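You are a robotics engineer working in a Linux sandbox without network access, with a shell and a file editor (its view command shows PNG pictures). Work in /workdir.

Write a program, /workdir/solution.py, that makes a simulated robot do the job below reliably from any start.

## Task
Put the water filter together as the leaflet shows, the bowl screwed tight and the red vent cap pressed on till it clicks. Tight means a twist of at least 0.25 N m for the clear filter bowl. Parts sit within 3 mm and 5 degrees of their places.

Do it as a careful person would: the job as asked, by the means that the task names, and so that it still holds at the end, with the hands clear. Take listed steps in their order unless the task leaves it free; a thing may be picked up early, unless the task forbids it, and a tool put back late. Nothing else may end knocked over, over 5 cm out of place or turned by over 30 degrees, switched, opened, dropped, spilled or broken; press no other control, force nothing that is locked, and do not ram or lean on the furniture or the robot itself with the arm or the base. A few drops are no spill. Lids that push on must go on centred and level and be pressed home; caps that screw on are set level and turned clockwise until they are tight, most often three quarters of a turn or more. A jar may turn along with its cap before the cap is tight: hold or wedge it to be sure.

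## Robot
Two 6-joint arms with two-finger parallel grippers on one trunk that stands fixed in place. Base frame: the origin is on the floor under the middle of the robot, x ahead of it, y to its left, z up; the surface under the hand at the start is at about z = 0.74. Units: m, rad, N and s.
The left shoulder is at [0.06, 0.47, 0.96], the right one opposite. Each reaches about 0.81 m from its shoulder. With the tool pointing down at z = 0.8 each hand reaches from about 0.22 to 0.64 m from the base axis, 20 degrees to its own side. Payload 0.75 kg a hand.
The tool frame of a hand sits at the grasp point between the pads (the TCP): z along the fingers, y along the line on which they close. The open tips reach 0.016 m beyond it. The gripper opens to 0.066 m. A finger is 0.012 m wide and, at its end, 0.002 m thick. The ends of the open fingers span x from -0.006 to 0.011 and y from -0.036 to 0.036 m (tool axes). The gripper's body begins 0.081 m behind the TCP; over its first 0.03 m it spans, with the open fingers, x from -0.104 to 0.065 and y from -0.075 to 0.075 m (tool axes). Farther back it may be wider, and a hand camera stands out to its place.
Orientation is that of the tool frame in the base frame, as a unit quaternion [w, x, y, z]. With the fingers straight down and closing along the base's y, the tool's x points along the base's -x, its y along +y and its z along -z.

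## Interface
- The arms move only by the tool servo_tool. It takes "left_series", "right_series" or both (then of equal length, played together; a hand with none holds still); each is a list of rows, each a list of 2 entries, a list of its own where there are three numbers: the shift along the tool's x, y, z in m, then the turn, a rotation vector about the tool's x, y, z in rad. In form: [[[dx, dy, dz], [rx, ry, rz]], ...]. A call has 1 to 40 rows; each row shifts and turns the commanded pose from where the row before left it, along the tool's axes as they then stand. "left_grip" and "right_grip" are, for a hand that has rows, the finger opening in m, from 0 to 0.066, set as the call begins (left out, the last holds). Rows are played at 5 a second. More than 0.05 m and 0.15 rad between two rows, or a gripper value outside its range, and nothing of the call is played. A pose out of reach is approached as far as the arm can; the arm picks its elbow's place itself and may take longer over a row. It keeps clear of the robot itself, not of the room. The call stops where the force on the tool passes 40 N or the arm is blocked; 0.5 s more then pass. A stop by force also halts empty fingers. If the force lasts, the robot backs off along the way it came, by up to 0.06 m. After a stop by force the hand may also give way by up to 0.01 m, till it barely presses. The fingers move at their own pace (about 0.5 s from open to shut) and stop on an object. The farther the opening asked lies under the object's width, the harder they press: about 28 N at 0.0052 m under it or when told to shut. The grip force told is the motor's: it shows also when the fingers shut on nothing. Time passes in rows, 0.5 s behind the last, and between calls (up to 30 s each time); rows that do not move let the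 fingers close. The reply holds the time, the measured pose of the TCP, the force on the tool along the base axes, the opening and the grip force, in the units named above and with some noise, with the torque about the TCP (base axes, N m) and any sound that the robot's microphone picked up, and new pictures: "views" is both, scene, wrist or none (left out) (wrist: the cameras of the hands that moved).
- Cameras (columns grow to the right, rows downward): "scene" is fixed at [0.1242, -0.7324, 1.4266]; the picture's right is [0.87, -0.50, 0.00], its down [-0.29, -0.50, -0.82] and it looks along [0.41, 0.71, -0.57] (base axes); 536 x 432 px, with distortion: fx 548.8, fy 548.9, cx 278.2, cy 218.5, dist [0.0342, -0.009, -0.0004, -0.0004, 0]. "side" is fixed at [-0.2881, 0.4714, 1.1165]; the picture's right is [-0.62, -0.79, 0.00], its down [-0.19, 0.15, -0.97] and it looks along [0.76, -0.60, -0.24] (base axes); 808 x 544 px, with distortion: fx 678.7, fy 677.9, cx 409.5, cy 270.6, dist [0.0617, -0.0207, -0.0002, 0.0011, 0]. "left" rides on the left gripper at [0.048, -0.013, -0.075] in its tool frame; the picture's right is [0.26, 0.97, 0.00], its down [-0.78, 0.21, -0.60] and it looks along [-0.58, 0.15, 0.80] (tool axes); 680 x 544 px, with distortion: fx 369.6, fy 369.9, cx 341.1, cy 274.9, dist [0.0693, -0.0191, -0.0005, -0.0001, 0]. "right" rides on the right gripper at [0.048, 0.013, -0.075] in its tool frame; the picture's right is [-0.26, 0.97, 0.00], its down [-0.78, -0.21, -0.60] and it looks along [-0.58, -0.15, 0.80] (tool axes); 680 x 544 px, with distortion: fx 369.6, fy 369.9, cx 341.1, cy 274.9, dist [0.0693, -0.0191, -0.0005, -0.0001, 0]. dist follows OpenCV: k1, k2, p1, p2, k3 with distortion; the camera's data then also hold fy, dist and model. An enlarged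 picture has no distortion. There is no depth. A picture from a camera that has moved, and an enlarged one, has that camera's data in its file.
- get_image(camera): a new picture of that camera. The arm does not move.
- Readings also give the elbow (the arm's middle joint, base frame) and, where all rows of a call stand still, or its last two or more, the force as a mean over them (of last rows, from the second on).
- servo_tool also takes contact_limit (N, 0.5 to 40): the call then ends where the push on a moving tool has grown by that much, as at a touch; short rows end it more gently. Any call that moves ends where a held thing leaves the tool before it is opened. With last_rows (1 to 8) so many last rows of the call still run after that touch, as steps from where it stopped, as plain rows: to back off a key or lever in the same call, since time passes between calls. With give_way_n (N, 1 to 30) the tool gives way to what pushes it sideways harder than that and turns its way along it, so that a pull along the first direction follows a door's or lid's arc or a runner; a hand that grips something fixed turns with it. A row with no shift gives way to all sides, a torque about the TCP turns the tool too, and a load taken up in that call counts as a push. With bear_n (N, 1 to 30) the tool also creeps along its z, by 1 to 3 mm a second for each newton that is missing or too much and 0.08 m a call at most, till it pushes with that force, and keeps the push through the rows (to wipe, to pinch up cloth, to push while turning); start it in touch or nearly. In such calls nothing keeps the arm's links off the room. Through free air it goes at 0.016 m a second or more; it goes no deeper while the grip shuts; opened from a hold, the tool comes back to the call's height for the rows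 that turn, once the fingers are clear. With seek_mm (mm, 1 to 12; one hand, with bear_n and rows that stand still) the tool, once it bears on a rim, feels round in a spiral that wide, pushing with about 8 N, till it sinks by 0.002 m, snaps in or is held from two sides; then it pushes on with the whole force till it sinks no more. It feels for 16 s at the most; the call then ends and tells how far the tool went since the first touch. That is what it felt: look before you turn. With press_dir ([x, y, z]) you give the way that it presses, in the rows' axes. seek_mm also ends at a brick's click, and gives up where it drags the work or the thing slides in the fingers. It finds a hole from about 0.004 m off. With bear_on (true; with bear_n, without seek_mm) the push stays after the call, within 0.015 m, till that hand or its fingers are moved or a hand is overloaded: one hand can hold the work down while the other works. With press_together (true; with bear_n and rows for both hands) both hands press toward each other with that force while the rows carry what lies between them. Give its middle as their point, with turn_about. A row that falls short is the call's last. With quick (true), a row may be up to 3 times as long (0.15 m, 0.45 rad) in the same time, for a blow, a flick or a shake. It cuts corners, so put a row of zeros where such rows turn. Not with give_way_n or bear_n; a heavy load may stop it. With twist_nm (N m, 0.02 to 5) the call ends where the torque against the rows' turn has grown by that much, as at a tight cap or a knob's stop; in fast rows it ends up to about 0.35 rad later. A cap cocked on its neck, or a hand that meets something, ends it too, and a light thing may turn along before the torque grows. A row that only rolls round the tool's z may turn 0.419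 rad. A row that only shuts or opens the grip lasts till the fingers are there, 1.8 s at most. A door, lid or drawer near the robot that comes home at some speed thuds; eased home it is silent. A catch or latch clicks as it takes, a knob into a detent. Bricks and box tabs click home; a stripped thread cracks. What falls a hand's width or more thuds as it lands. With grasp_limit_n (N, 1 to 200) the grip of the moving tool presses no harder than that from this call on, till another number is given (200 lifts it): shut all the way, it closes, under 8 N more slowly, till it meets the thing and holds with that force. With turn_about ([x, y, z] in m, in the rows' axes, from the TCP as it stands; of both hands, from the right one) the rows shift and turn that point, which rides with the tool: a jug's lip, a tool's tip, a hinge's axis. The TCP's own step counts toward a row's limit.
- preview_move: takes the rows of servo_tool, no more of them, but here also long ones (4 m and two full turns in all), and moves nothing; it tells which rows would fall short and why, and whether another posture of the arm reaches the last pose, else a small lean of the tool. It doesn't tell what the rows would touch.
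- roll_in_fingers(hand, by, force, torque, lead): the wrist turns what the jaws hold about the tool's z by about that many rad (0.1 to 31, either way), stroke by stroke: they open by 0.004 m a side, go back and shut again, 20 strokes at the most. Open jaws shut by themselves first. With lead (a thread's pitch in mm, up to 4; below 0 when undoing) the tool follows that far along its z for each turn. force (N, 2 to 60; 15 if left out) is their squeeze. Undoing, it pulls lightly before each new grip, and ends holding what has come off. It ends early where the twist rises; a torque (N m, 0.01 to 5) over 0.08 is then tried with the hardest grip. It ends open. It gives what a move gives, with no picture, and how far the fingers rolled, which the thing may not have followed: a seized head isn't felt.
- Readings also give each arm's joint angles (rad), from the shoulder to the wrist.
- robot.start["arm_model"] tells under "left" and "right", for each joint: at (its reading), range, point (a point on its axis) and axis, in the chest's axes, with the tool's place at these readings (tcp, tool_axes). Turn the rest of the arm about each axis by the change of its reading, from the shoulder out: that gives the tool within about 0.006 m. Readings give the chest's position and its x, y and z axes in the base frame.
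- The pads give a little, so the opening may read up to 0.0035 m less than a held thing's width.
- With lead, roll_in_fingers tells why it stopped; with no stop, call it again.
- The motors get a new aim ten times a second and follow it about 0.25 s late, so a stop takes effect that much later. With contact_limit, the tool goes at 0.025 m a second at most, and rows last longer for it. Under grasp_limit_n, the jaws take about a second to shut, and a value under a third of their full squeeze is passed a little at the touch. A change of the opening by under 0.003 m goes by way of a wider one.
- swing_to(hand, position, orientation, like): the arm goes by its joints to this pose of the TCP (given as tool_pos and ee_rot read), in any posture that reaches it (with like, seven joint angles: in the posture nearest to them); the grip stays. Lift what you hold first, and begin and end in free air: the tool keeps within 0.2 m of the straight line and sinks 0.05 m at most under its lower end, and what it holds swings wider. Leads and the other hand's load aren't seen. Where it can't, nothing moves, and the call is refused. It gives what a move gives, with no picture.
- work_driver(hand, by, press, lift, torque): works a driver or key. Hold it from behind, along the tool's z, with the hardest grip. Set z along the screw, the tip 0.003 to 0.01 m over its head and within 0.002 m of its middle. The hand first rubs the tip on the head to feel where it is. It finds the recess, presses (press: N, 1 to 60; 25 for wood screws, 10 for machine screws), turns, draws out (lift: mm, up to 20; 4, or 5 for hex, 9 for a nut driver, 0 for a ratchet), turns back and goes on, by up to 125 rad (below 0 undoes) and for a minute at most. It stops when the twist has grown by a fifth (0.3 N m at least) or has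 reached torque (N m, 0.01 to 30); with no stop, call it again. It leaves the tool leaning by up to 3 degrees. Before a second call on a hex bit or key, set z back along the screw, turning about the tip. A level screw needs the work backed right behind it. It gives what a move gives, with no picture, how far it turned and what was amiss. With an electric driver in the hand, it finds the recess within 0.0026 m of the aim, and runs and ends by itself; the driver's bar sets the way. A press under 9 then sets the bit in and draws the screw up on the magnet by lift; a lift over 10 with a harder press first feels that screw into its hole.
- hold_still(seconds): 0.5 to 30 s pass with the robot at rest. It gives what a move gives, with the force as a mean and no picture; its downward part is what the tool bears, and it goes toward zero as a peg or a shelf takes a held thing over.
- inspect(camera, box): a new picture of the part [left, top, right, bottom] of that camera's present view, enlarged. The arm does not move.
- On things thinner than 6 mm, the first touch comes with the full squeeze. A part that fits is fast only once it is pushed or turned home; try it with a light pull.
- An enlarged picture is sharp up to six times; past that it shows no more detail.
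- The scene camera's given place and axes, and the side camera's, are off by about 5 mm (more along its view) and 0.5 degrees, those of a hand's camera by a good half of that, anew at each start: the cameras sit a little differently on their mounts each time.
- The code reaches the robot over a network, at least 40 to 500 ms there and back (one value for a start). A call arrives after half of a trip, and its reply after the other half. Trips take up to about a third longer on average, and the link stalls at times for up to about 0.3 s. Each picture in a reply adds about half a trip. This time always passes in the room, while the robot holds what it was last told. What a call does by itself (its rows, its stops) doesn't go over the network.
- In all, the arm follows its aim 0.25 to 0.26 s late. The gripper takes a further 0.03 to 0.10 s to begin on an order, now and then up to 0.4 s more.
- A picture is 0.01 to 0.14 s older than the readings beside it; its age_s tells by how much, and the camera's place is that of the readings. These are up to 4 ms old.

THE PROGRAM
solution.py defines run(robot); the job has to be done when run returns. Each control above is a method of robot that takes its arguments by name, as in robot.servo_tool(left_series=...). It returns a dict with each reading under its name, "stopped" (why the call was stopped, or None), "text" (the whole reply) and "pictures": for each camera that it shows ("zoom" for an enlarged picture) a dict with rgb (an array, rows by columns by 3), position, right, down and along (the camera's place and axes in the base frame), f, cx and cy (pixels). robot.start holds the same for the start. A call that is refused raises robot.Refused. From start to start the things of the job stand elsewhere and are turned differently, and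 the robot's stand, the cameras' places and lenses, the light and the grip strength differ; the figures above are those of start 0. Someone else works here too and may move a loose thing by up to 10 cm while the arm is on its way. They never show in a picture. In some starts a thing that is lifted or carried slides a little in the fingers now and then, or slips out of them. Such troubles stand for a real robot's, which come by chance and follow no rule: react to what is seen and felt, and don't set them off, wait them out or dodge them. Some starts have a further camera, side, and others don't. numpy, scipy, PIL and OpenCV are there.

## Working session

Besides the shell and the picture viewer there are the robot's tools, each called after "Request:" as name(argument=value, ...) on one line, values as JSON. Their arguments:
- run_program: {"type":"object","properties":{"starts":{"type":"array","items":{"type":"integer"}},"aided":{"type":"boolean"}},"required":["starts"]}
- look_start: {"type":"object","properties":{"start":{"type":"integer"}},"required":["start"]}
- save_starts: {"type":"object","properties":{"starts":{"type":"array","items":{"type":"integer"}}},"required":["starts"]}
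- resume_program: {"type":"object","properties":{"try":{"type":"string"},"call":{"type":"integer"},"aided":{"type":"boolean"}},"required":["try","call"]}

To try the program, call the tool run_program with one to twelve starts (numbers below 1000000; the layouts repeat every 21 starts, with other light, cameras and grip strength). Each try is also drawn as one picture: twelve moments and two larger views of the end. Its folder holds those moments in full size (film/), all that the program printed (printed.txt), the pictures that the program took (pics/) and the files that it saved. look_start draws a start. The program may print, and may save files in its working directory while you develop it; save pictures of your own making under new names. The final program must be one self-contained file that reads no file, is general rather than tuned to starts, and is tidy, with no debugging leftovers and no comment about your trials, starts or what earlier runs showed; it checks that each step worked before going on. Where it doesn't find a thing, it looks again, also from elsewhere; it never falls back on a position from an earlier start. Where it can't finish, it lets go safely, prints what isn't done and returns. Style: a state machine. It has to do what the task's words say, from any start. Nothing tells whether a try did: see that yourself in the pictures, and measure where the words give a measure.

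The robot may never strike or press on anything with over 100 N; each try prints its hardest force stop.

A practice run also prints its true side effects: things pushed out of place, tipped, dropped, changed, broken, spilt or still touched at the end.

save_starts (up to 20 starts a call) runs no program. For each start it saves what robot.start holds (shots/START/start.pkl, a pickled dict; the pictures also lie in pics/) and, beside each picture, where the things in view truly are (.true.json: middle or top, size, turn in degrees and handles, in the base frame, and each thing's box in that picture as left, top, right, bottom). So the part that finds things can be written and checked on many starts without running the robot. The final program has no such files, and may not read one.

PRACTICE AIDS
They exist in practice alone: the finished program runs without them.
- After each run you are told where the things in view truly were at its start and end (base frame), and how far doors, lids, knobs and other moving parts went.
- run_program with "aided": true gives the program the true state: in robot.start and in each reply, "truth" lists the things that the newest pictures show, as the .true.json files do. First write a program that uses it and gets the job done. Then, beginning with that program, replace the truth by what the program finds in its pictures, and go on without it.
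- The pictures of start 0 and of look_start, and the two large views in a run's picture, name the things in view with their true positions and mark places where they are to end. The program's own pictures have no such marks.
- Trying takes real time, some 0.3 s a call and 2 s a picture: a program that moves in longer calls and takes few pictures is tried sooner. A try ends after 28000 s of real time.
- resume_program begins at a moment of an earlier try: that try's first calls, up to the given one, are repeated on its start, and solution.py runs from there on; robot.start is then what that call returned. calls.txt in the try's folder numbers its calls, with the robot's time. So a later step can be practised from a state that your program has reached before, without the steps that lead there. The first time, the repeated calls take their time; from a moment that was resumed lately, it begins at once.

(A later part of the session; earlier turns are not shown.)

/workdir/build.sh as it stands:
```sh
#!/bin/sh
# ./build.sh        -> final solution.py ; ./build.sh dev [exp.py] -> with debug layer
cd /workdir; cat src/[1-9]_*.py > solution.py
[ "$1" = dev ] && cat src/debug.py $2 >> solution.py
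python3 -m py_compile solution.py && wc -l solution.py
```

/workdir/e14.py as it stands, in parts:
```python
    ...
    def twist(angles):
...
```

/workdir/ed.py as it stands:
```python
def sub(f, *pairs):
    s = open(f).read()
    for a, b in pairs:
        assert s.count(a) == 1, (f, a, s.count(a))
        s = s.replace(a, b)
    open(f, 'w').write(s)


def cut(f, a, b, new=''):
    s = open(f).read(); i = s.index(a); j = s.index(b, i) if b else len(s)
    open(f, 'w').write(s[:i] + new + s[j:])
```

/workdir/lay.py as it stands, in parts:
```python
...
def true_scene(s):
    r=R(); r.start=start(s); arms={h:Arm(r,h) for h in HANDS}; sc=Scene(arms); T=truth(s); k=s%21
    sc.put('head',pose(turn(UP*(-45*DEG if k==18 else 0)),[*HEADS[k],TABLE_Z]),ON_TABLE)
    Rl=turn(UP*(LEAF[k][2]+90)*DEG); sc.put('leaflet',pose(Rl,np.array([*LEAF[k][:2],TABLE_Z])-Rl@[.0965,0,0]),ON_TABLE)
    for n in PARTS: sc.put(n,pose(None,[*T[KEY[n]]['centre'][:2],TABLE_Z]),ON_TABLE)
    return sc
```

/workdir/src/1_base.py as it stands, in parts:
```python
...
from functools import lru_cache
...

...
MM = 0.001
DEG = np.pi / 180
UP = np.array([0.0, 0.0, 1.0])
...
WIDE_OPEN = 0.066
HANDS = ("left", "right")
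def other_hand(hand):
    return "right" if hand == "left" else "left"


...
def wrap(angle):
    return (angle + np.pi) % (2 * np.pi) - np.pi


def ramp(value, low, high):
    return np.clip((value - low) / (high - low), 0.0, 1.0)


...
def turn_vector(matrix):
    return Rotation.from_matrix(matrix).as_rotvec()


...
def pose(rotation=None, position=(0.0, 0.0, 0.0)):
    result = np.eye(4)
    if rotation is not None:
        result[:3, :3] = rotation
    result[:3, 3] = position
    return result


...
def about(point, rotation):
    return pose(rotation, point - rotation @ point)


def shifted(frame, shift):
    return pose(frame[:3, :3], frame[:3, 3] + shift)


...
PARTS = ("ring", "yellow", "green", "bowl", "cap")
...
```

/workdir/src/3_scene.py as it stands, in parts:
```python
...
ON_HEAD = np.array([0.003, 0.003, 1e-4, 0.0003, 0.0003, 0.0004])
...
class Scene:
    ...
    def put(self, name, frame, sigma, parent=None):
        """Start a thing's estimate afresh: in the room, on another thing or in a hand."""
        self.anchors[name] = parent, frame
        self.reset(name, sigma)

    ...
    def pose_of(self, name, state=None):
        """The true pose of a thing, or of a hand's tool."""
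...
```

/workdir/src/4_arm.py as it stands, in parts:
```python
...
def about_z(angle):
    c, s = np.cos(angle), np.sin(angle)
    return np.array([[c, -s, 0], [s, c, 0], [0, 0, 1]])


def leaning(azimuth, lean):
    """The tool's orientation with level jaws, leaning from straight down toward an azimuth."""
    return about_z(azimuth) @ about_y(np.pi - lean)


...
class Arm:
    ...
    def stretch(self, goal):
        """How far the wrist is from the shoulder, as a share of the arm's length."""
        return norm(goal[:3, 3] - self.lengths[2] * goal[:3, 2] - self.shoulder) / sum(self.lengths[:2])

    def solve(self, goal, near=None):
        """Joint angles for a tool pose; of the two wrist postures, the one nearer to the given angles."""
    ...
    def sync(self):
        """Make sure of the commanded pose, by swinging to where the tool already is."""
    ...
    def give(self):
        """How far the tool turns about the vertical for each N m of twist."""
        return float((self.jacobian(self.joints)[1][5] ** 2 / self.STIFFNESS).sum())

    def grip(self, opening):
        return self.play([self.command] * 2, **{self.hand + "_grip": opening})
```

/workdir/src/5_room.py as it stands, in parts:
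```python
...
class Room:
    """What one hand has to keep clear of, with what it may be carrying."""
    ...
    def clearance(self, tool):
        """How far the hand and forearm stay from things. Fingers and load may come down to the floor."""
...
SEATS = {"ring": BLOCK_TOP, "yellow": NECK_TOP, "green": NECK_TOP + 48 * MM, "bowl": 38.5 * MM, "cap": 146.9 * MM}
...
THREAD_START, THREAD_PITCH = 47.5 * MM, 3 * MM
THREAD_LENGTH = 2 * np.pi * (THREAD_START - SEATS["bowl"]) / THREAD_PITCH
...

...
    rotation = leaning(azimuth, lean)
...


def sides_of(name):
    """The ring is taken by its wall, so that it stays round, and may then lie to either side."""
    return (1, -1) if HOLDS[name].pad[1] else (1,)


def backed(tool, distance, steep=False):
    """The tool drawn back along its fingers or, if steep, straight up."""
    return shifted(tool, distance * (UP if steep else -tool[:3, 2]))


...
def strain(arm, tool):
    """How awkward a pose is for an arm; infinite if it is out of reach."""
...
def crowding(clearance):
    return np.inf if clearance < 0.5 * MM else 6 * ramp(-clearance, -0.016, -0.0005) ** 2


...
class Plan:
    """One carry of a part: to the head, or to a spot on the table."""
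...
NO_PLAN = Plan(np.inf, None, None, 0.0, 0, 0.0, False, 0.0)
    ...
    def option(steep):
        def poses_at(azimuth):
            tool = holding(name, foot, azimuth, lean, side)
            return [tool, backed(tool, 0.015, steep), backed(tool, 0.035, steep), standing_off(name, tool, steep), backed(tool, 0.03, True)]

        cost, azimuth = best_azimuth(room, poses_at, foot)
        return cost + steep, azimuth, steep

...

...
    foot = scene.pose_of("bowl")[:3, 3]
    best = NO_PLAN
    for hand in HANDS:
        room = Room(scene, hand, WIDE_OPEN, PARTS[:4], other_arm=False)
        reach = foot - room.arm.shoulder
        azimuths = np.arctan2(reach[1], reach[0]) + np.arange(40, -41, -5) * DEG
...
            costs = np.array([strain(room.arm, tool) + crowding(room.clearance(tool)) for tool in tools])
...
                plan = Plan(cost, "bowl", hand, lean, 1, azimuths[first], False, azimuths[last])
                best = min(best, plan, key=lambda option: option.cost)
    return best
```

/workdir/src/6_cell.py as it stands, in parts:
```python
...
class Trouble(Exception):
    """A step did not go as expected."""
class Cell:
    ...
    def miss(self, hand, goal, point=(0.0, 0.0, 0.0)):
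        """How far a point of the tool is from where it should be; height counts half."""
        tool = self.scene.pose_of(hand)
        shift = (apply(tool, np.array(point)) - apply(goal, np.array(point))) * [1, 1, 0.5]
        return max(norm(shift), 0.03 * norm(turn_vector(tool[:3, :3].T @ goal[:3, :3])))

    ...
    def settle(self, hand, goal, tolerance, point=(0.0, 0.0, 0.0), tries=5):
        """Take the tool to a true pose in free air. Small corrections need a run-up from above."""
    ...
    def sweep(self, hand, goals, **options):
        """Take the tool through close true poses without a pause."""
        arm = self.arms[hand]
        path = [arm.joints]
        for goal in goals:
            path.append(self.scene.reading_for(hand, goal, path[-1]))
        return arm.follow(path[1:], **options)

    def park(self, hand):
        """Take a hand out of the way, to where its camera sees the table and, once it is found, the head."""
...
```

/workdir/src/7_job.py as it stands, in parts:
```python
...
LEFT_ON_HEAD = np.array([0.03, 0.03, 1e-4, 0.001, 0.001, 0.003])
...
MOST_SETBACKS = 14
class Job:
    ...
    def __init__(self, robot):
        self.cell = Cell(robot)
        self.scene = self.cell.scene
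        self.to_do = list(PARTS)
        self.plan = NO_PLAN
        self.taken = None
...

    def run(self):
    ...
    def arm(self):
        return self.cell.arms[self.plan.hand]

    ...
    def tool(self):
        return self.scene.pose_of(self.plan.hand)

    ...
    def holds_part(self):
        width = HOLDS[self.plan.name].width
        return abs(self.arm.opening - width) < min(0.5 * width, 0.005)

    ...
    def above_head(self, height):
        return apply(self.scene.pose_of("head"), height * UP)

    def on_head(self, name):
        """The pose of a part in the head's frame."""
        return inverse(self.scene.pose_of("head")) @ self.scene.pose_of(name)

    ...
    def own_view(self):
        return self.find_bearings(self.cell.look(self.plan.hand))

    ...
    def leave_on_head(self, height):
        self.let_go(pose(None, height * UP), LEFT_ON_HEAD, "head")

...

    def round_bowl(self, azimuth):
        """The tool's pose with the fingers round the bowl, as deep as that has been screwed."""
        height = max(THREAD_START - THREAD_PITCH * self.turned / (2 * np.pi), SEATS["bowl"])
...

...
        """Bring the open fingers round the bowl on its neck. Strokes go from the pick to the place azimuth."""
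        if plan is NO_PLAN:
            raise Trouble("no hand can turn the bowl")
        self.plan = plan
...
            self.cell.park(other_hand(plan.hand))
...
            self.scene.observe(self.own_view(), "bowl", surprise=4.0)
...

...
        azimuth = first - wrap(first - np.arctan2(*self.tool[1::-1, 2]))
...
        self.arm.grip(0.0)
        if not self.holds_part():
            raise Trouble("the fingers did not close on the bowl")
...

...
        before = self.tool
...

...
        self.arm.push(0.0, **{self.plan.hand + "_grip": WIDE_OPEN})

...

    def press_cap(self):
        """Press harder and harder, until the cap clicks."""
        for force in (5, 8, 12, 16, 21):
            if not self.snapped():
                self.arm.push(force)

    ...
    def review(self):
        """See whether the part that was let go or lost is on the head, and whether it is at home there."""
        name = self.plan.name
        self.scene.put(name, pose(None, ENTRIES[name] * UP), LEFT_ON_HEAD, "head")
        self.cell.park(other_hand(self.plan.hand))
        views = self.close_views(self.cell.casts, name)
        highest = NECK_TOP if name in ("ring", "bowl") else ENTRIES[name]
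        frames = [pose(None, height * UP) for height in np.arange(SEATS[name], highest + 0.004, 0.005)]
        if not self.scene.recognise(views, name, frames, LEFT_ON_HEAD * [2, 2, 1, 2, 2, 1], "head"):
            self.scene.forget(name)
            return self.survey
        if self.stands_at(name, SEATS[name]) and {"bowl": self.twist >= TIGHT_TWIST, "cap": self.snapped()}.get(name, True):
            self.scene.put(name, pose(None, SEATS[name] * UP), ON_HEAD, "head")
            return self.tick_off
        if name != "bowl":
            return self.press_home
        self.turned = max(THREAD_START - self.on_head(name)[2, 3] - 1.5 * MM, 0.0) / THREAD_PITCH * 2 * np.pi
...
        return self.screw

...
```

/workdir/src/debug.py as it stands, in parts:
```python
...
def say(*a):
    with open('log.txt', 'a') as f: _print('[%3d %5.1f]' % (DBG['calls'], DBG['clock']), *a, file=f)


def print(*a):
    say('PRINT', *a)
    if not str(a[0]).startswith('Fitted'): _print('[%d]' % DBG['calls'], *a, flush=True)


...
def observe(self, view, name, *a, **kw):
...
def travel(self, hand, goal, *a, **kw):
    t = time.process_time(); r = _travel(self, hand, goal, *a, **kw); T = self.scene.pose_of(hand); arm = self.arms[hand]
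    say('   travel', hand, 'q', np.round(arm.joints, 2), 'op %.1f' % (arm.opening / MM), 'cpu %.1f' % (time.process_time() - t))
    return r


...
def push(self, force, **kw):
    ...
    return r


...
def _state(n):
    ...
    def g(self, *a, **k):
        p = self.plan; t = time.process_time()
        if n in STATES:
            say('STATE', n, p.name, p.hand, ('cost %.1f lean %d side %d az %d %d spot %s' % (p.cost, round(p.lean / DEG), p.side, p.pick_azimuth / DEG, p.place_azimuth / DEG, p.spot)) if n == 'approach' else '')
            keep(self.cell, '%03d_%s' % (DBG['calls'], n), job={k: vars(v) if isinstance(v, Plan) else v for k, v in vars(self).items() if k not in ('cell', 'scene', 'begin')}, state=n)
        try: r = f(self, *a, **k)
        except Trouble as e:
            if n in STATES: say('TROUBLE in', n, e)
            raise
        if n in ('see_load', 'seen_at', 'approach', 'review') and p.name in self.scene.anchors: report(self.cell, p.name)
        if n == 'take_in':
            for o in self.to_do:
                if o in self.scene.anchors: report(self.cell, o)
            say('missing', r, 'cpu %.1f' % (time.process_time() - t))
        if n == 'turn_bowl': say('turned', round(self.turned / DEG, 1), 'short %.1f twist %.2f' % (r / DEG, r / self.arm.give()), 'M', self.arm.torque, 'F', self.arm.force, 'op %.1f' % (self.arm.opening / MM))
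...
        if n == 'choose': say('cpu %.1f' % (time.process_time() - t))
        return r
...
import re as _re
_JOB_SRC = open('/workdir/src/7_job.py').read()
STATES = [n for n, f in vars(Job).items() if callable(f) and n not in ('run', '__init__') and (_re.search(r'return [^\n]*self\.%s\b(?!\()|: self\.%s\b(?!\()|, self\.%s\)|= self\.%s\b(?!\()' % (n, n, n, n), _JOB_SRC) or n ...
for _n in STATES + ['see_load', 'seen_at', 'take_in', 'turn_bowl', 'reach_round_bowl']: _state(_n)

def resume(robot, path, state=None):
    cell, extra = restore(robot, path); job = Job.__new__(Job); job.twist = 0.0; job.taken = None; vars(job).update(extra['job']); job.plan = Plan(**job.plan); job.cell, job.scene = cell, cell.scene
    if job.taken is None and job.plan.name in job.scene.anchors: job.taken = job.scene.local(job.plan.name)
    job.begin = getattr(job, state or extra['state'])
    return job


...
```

```bash
cd /workdir; grep "TEST\|!!\|undo" $(ls -d runs/* | tail -1)/log.txt | cut -c1-260
```

```text
[265 641.6]    !! servo_tool ['stopped in row 4 (left hand): the force on the tool passed its limit at 40 N (the readings are from after the ']
[268 645.4] TEST (48, 3, 4, 35) tw [0.16 0.12 0.17 0.2  0.24 0.32 0.36 0.3  0.57] op [58.2 58.2 57.8 57.4 57.4 57.6 57.9 58.1 57.4 57.3] dz [-0. -0. -0. -0. -0. -1. -0.  0.  0.] yaw -146.0
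[277 664.5]    !! servo_tool ['stopped in row 3 (left hand): the force on the tool passed its limit at 40 N (the readings are from after the ']
[280 668.4] TEST (48, 3, -4, 35) tw [0.3  0.21 0.31 0.38 0.44 0.48] op [57.3 57.3 56.5 56.3 56.3 57.  56. ] dz [-0.  0.  1.  1.  1.  2.] yaw -147.0
[285 678.2]    !! servo_tool ['stopped in row 4 (left hand): the force on the tool passed its limit at 40 N (the readings are from after the ']
[288 682.0] TEST (60, 3, -10, 35) tw [0.13 0.28 0.39] op [56.8 55.8 55.4 55.4] dz [-1. -0. -1.] yaw -147.0
[303 708.5] TEST (60, 3, -18, 35) tw [0.19 0.27 0.36 0.32 0.27 0.22 0.38 0.39 0.24] op [55.  54.2 53.8 53.8 54.2 54.1 54.2 54.2 54.1 54.1] dz [-0. -0.  0.  0.  0.  0.  1.  1.  1.] yaw -148.0
[317 734.3] TEST (60, 3, -4, 45) tw [0.01 0.19 0.17 0.25 0.19 0.13 0.2  0.13 0.2 ] op [56.6 55.7 55.  55.4 55.8 55.7 55.2 54.7 55.4 55.8] dz [ 0. -0. -0. -0.  0.  1.  1.  1.  1.] yaw -148.0
[331 765.3]    !! servo_tool ["left hand out of reach, approached as far as the arm can: row 1 (row 1: the arm can't take that pose from this"]
[334 769.1] TEST (60, 3, -4, 55) tw [0.08 0.06 0.14 0.15 0.09 0.16 0.09 0.28 0.85] op [56.3 55.7 55.5 55.5 56.  55.4 55.2 55.2 55.5 55.4] dz [0. 0. 1. 1. 1. 2. 3. 4. 4.] yaw -148.0
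[342 785.6]    !! servo_tool ['stopped in row 3 (left hand): the force on the tool passed its limit at 40 N (the readings are from after the ']
[345 789.4] TEST (75, 3, -4, 28) tw [0.36 0.33 0.28 0.44 0.52 0.91] op [57.4 57.4 57.8 57.  56.8 57.1 57.1] dz [-1. -1. -0. -0.  0. -0.] yaw -148.0
[357 813.6]    !! servo_tool ["left hand out of reach, approached as far as the arm can: row 2 (row 2: the arm can't take that pose from this"]
[360 817.7] TEST (9, 4, 11, 50) tw [0.16 0.14 0.06 0.01 0.06 0.14 0.1  0.22 0.66] op [57.8 58.1 58.6 58.6 57.9 57.4 57.8 58.4 58.4 58.2] dz [0. 0. 0. 0. 1. 1. 1. 1. 1.] yaw -149.0
[367 831.5]    !! servo_tool ['stopped in row 3 (left hand): the force on the tool passed its limit at 40 N (the readings are from after the ']
[370 835.3] TEST (9, 4, 6, 45) tw [0.16 0.24 0.18 0.21 0.41] op [57.6 57.8 57.8 57.8 57.3 57.4] dz [-0. -0. -0.  0.  0.] yaw -150.0
```

```bash
cd /workdir
cat > tmp/p.py <<'EOF'
from ed import *
cut('src/5_room.py', 'def plan_strokes(scene):', None, '''def plan_strokes(scene, lean_cost, longest):
    """The easiest long stroke round the bowl on its neck. The more upright the hand, the more twist its grip passes on."""
    foot = scene.pose_of("bowl")[:3, 3]
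    best = NO_PLAN
    for hand in HANDS:
        room = Room(scene, hand, WIDE_OPEN, PARTS[:4], other_arm=False)
        reach = foot - room.arm.shoulder
        azimuths = np.arctan2(reach[1], reach[0]) + np.arange(40, -41, -5) * DEG
        for lean in np.arange(15, 56, 2.5) * DEG:
            tools = [turning(foot, azimuth, lean) for azimuth in azimuths]
            costs = np.array([strain(room.arm, tool) + crowding(room.clearance(tool)) for tool in tools])
            for first, last in combinations(range(len(tools)), 2):
                angle = azimuths[first] - azimuths[last]
                cost = (1 + 0.6 * costs[first:last + 1].max() + lean_cost * lean) / min(angle, longest)
                plan = Plan(cost, "bowl", hand, lean, 1, azimuths[first], False, azimuths[last])
                best = min(best, plan, key=lambda option: option.cost)
    return best
''')
sub('src/1_base.py', ("from itertools import product", "from itertools import combinations, product"))
sub('src/5_room.py', ("def sides_of(name):", '''def turning(foot, azimuth, lean):
    """The tool's pose with the bowl deep between the fingers, for turning it."""
    rotation = leaning(azimuth, lean)
    return pose(rotation, foot + 64 * MM * UP - rotation @ (MM * np.array([3.0, 0.0, -4.0])))


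def sides_of(name):'''))
cut('src/7_job.py', '    def round_bowl(self, azimuth):', '    def press_cap(self):', '''    def round_bowl(self, azimuth):
        """The tool's pose with the fingers round the bowl, as deep as that has been screwed."""
        height = max(THREAD_START - THREAD_PITCH * self.turned / (2 * np.pi), SEATS["bowl"])
        return turning(self.above_head(height), azimuth, self.plan.lean)

    def reach_round_bowl(self, plan):
        """Bring the open fingers round the bowl on its neck. Strokes go from the pick to the place azimuth."""
        if plan is NO_PLAN:
            raise Trouble("no hand can turn the bowl")
        self.plan = plan
        goal = self.round_bowl((plan.pick_azimuth + plan.place_azimuth) / 2)
        if self.cell.miss(plan.hand, goal) > 0.03:
            self.cell.park(other_hand(plan.hand))
            self.cell.travel(plan.hand, backed(goal, 0.075), WIDE_OPEN)
            self.scene.observe(self.own_view(), "bowl", surprise=4.0)
        self.cell.settle(plan.hand, self.round_bowl((plan.pick_azimuth + plan.place_azimuth) / 2), 2 * MM)

    def grip_bowl(self):
        """Swing the open fingers back to where a stroke begins, and shut them. Returns the tool's pose."""
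        first = self.plan.pick_azimuth
        azimuth = first - wrap(first - np.arctan2(*self.tool[1::-1, 2]))
        swing = np.linspace(azimuth, first, int(abs(first - azimuth) / (6 * DEG)) + 2)
        if not self.arm.synced:
            self.arm.sync()
        self.cell.sweep(self.plan.hand, [self.round_bowl(azimuth) for azimuth in swing])
        self.arm.grip(0.0)
        if not self.holds_part():
            raise Trouble("the fingers did not close on the bowl")
        return self.tool

    def turn_bowl(self, start, angles, sink=0.0, **options):
        """Turn the gripping hand clockwise from a pose, through some angles. Returns by how much it fell short."""
        before = self.tool
        goals = [shifted(about(self.above_head(0.0), about_z(-angle)) @ start, -sink * ramp(angle, 0, 25 * DEG) * UP) for angle in angles]
        self.cell.sweep(self.plan.hand, goals, **options)
        self.turned -= turn_vector(self.tool[:3, :3] @ before[:3, :3].T)[2]
        return turn_vector(self.tool[:3, :3] @ goals[-1][:3, :3].T)[2]

    def release_bowl(self):
        self.arm.push(0.0, **{self.plan.hand + "_grip": WIDE_OPEN})

    def screw(self):
        """Turn the bowl stroke by stroke, until it resists or is near the end of its thread."""
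        self.reach_round_bowl(plan_strokes(self.scene, 1.0, np.pi))
        short = 0.0
        while short < 2 * DEG and self.turned < THREAD_LENGTH - 20 * DEG:
            angle = min(self.plan.pick_azimuth - self.plan.place_azimuth, THREAD_LENGTH - 12 * DEG - self.turned)
            angles = np.linspace(0, angle, round(angle / (4 * DEG)) + 1)[1:]
            short = self.turn_bowl(self.grip_bowl(), angles, sink=0.003, twist_nm=AIMED_TWIST)
            self.release_bowl()
        return self.tighten

    def tighten(self):
        """Turn on in small steps. The soft joints act as a spring: how far the hand falls short measures the twist."""
        self.reach_round_bowl(plan_strokes(self.scene, 12.0, 45 * DEG))
        for _ in range(8):
            start, twists = self.grip_bowl(), [0.0]
            for angle in np.arange(4 * DEG, self.plan.pick_azimuth - self.plan.place_azimuth, 4 * DEG):
                short = self.turn_bowl(start, [angle - 2 * DEG, angle])
                if not self.arm.synced:
                    break
                twists.append(short / self.arm.give())
                self.twist = max(self.twist, np.mean(twists[-2:]))
                if self.twist > AIMED_TWIST:
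                    break
            self.release_bowl()
            if self.twist > AIMED_TWIST:
                break
            if max(twists) < 0.5 * TIGHT_TWIST and self.turned < THREAD_LENGTH - 20 * DEG:
                return self.screw
        if self.twist < TIGHT_TWIST:
            raise Trouble("the bowl turns without getting tight")
        self.leave_on_head(SEATS["bowl"])
        return self.check

''')
sub('src/7_job.py',
 ("TIGHT_TWIST, STOP_TWIST, TEST_TURN = 0.25, 0.4, 12 * DEG", "TIGHT_TWIST, AIMED_TWIST = 0.25, 0.38"),
 ("        self.turned = 0.0\n        self.tight = False\n", "        self.turned = self.twist = 0.0\n"),
 ("        self.turned = 0.0\n        self.leave_on_head(THREAD_START)", "        self.turned = self.twist = 0.0\n        self.leave_on_head(THREAD_START)"),
 ('{"bowl": self.tight,', '{"bowl": self.twist >= TIGHT_TWIST,'),
 ("        self.turned = max(THREAD_START - self.on_head(name)[2, 3] - 1.5 * MM, 0.0) / THREAD_PITCH * 2 * np.pi\n",
  "        self.turned = max(THREAD_START - self.on_head(name)[2, 3] - 1.5 * MM, 0.0) / THREAD_PITCH * 2 * np.pi\n        self.twist = 0.0\n"))
sub('src/debug.py', ("job.tight = False;", "job.twist = 0.0;"),
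 ("'M', self.arm.torque, 'F', self.arm.force)\n        if n == 'choose'", "'M', self.arm.torque, 'F', self.arm.force, 'op %.1f' % (self.arm.opening / MM))\n        if n == 'reach_round_bowl': p = self.plan; say('strokes', p.hand, 'lean', round(p.lean / DEG, 1), 'az', round(p.pick_azimuth / DEG), round(p.place_azimuth / DEG), 'q', np.round(self.arm.joints, 2))\n        if n == 'choose'"),
 ("'take_in', 'turn_bowl']", "'take_in', 'turn_bowl', 'reach_round_bowl']"))
EOF
python3 tmp/p.py; ./build.sh; cat > t16.py <<'EOF'
from lay import *
for s in range(21):
    sc=true_scene(s)
    for n in PARTS[:4]: sc.put(n,pose(None,SEATS[n]*UP),ON_HEAD,'head')
    out=[]
    for a in ((1.0,np.pi),(12.0,45*DEG)):
        p=plan_strokes(sc,*a); arm=sc.arms[p.hand]; foot=sc.pose_of('bowl')[:3,3]
        T=[turning(foot,z,p.lean) for z in np.linspace(p.pick_azimuth,p.place_azimuth,9)]
        out.append('%s lean %.1f arc %d stretch %.3f pitch %.2f'%(p.hand,p.lean/DEG,round((p.pick_azimuth-p.place_azimuth)/DEG),max(arm.stretch(t) for t in T),min(abs(arm.solve(t)[4]) for t in T)))
    print(s,np.round(sc.pose_of('head')[:2,3],2),' | '.join(out),flush=True)
EOF
OMP_NUM_THREADS=1 python3 t16.py
```

```text
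2042 solution.pyTraceback (most recent call last):
  File "/workdir/t16.py", line 3, in <module>
    sc=true_scene(s)
  File "/workdir/lay.py", line 8, in true_scene
    r=R(); r.start=start(s); arms={h:Arm(r,h) for h in HANDS}; sc=Scene(arms); T=truth(s); k=s%21
                                     ~~~^^^^^
TypeError: Arm.__init__() missing 1 required positional argument: 'sounds'
```

```bash
cd /workdir && ls src && wc -l src/* && cat lay.py t16.py
```

```text
1_base.py
2_vision.py
3_scene.py
4_arm.py
5_room.py
6_cell.py
7_job.py
debug.py
v0.py
   194 src/1_base.py
   260 src/2_vision.py
   336 src/3_scene.py
   200 src/4_arm.py
   353 src/5_room.py
   163 src/6_cell.py
   536 src/7_job.py
   205 src/debug.py
   225 src/v0.py
  2472 total
from dev import *
KEY=dict(ring='black',yellow='yellow',green='green',bowl='clear',cap='red')
HEADS=[(.52,-.05),(.52,-.05),(.52,-.05),(.52,-.05),(.57,0),(.52,-.05),(.57,-.1),(.52,-.05),(.52,0),(.57,.05),(.52,0),(.52,.05),(.52,.05),(.52,.15),(.52,-.05),(.52,-.05),(.52,.05),(.52,-.05),(.475,-.262),(.52,.05),(.52,.05)]
LEAF=[(.766,-.115,-81),(.758,-.082,-95),(.722,-.088,-85),(.795,-.078,-97),(.813,.101,-75),(.737,-.159,-98),(.797,.01,-96),(.768,.087,-71),(.784,-.012,-91),(.816,.017,-92),(.777,-.008,-95),(.69,-.06,-98),(.783,-.015,-99),(.765,.094,-90),(.676,-.13,-98),(.763,-.022,-85),(.751,.003,-100),(.749,-.088,-111),(.671,-.428,-149),(.792,.031,-101),(.703,.138,-91)]
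exec(''.join(open(f).read() for f in sorted(glob.glob('src/[1-5]_*.py'))))
class R: pass
def true_scene(s):
    r=R(); r.start=start(s); arms={h:Arm(r,h) for h in HANDS}; sc=Scene(arms); T=truth(s); k=s%21
    sc.put('head',pose(turn(UP*(-45*DEG if k==18 else 0)),[*HEADS[k],TABLE_Z]),ON_TABLE)
    Rl=turn(UP*(LEAF[k][2]+90)*DEG); sc.put('leaflet',pose(Rl,np.array([*LEAF[k][:2],TABLE_Z])-Rl@[.0965,0,0]),ON_TABLE)
    for n in PARTS: sc.put(n,pose(None,[*T[KEY[n]]['centre'][:2],TABLE_Z]),ON_TABLE)
    return sc
from lay import *
for s in range(21):
    sc=true_scene(s)
    for n in PARTS[:4]: sc.put(n,pose(None,SEATS[n]*UP),ON_HEAD,'head')
    out=[]
    for a in ((1.0,np.pi),(12.0,45*DEG)):
        p=plan_strokes(sc,*a); arm=sc.arms[p.hand]; foot=sc.pose_of('bowl')[:3,3]
        T=[turning(foot,z,p.lean) for z in np.linspace(p.pick_azimuth,p.place_azimuth,9)]
        out.append('%s lean %.1f arc %d stretch %.3f pitch %.2f'%(p.hand,p.lean/DEG,round((p.pick_azimuth-p.place_azimuth)/DEG),max(arm.stretch(t) for t in T),min(abs(arm.solve(t)[4]) for t in T)))
    print(s,np.round(sc.pose_of('head')[:2,3],2),' | '.join(out),flush=True)
```

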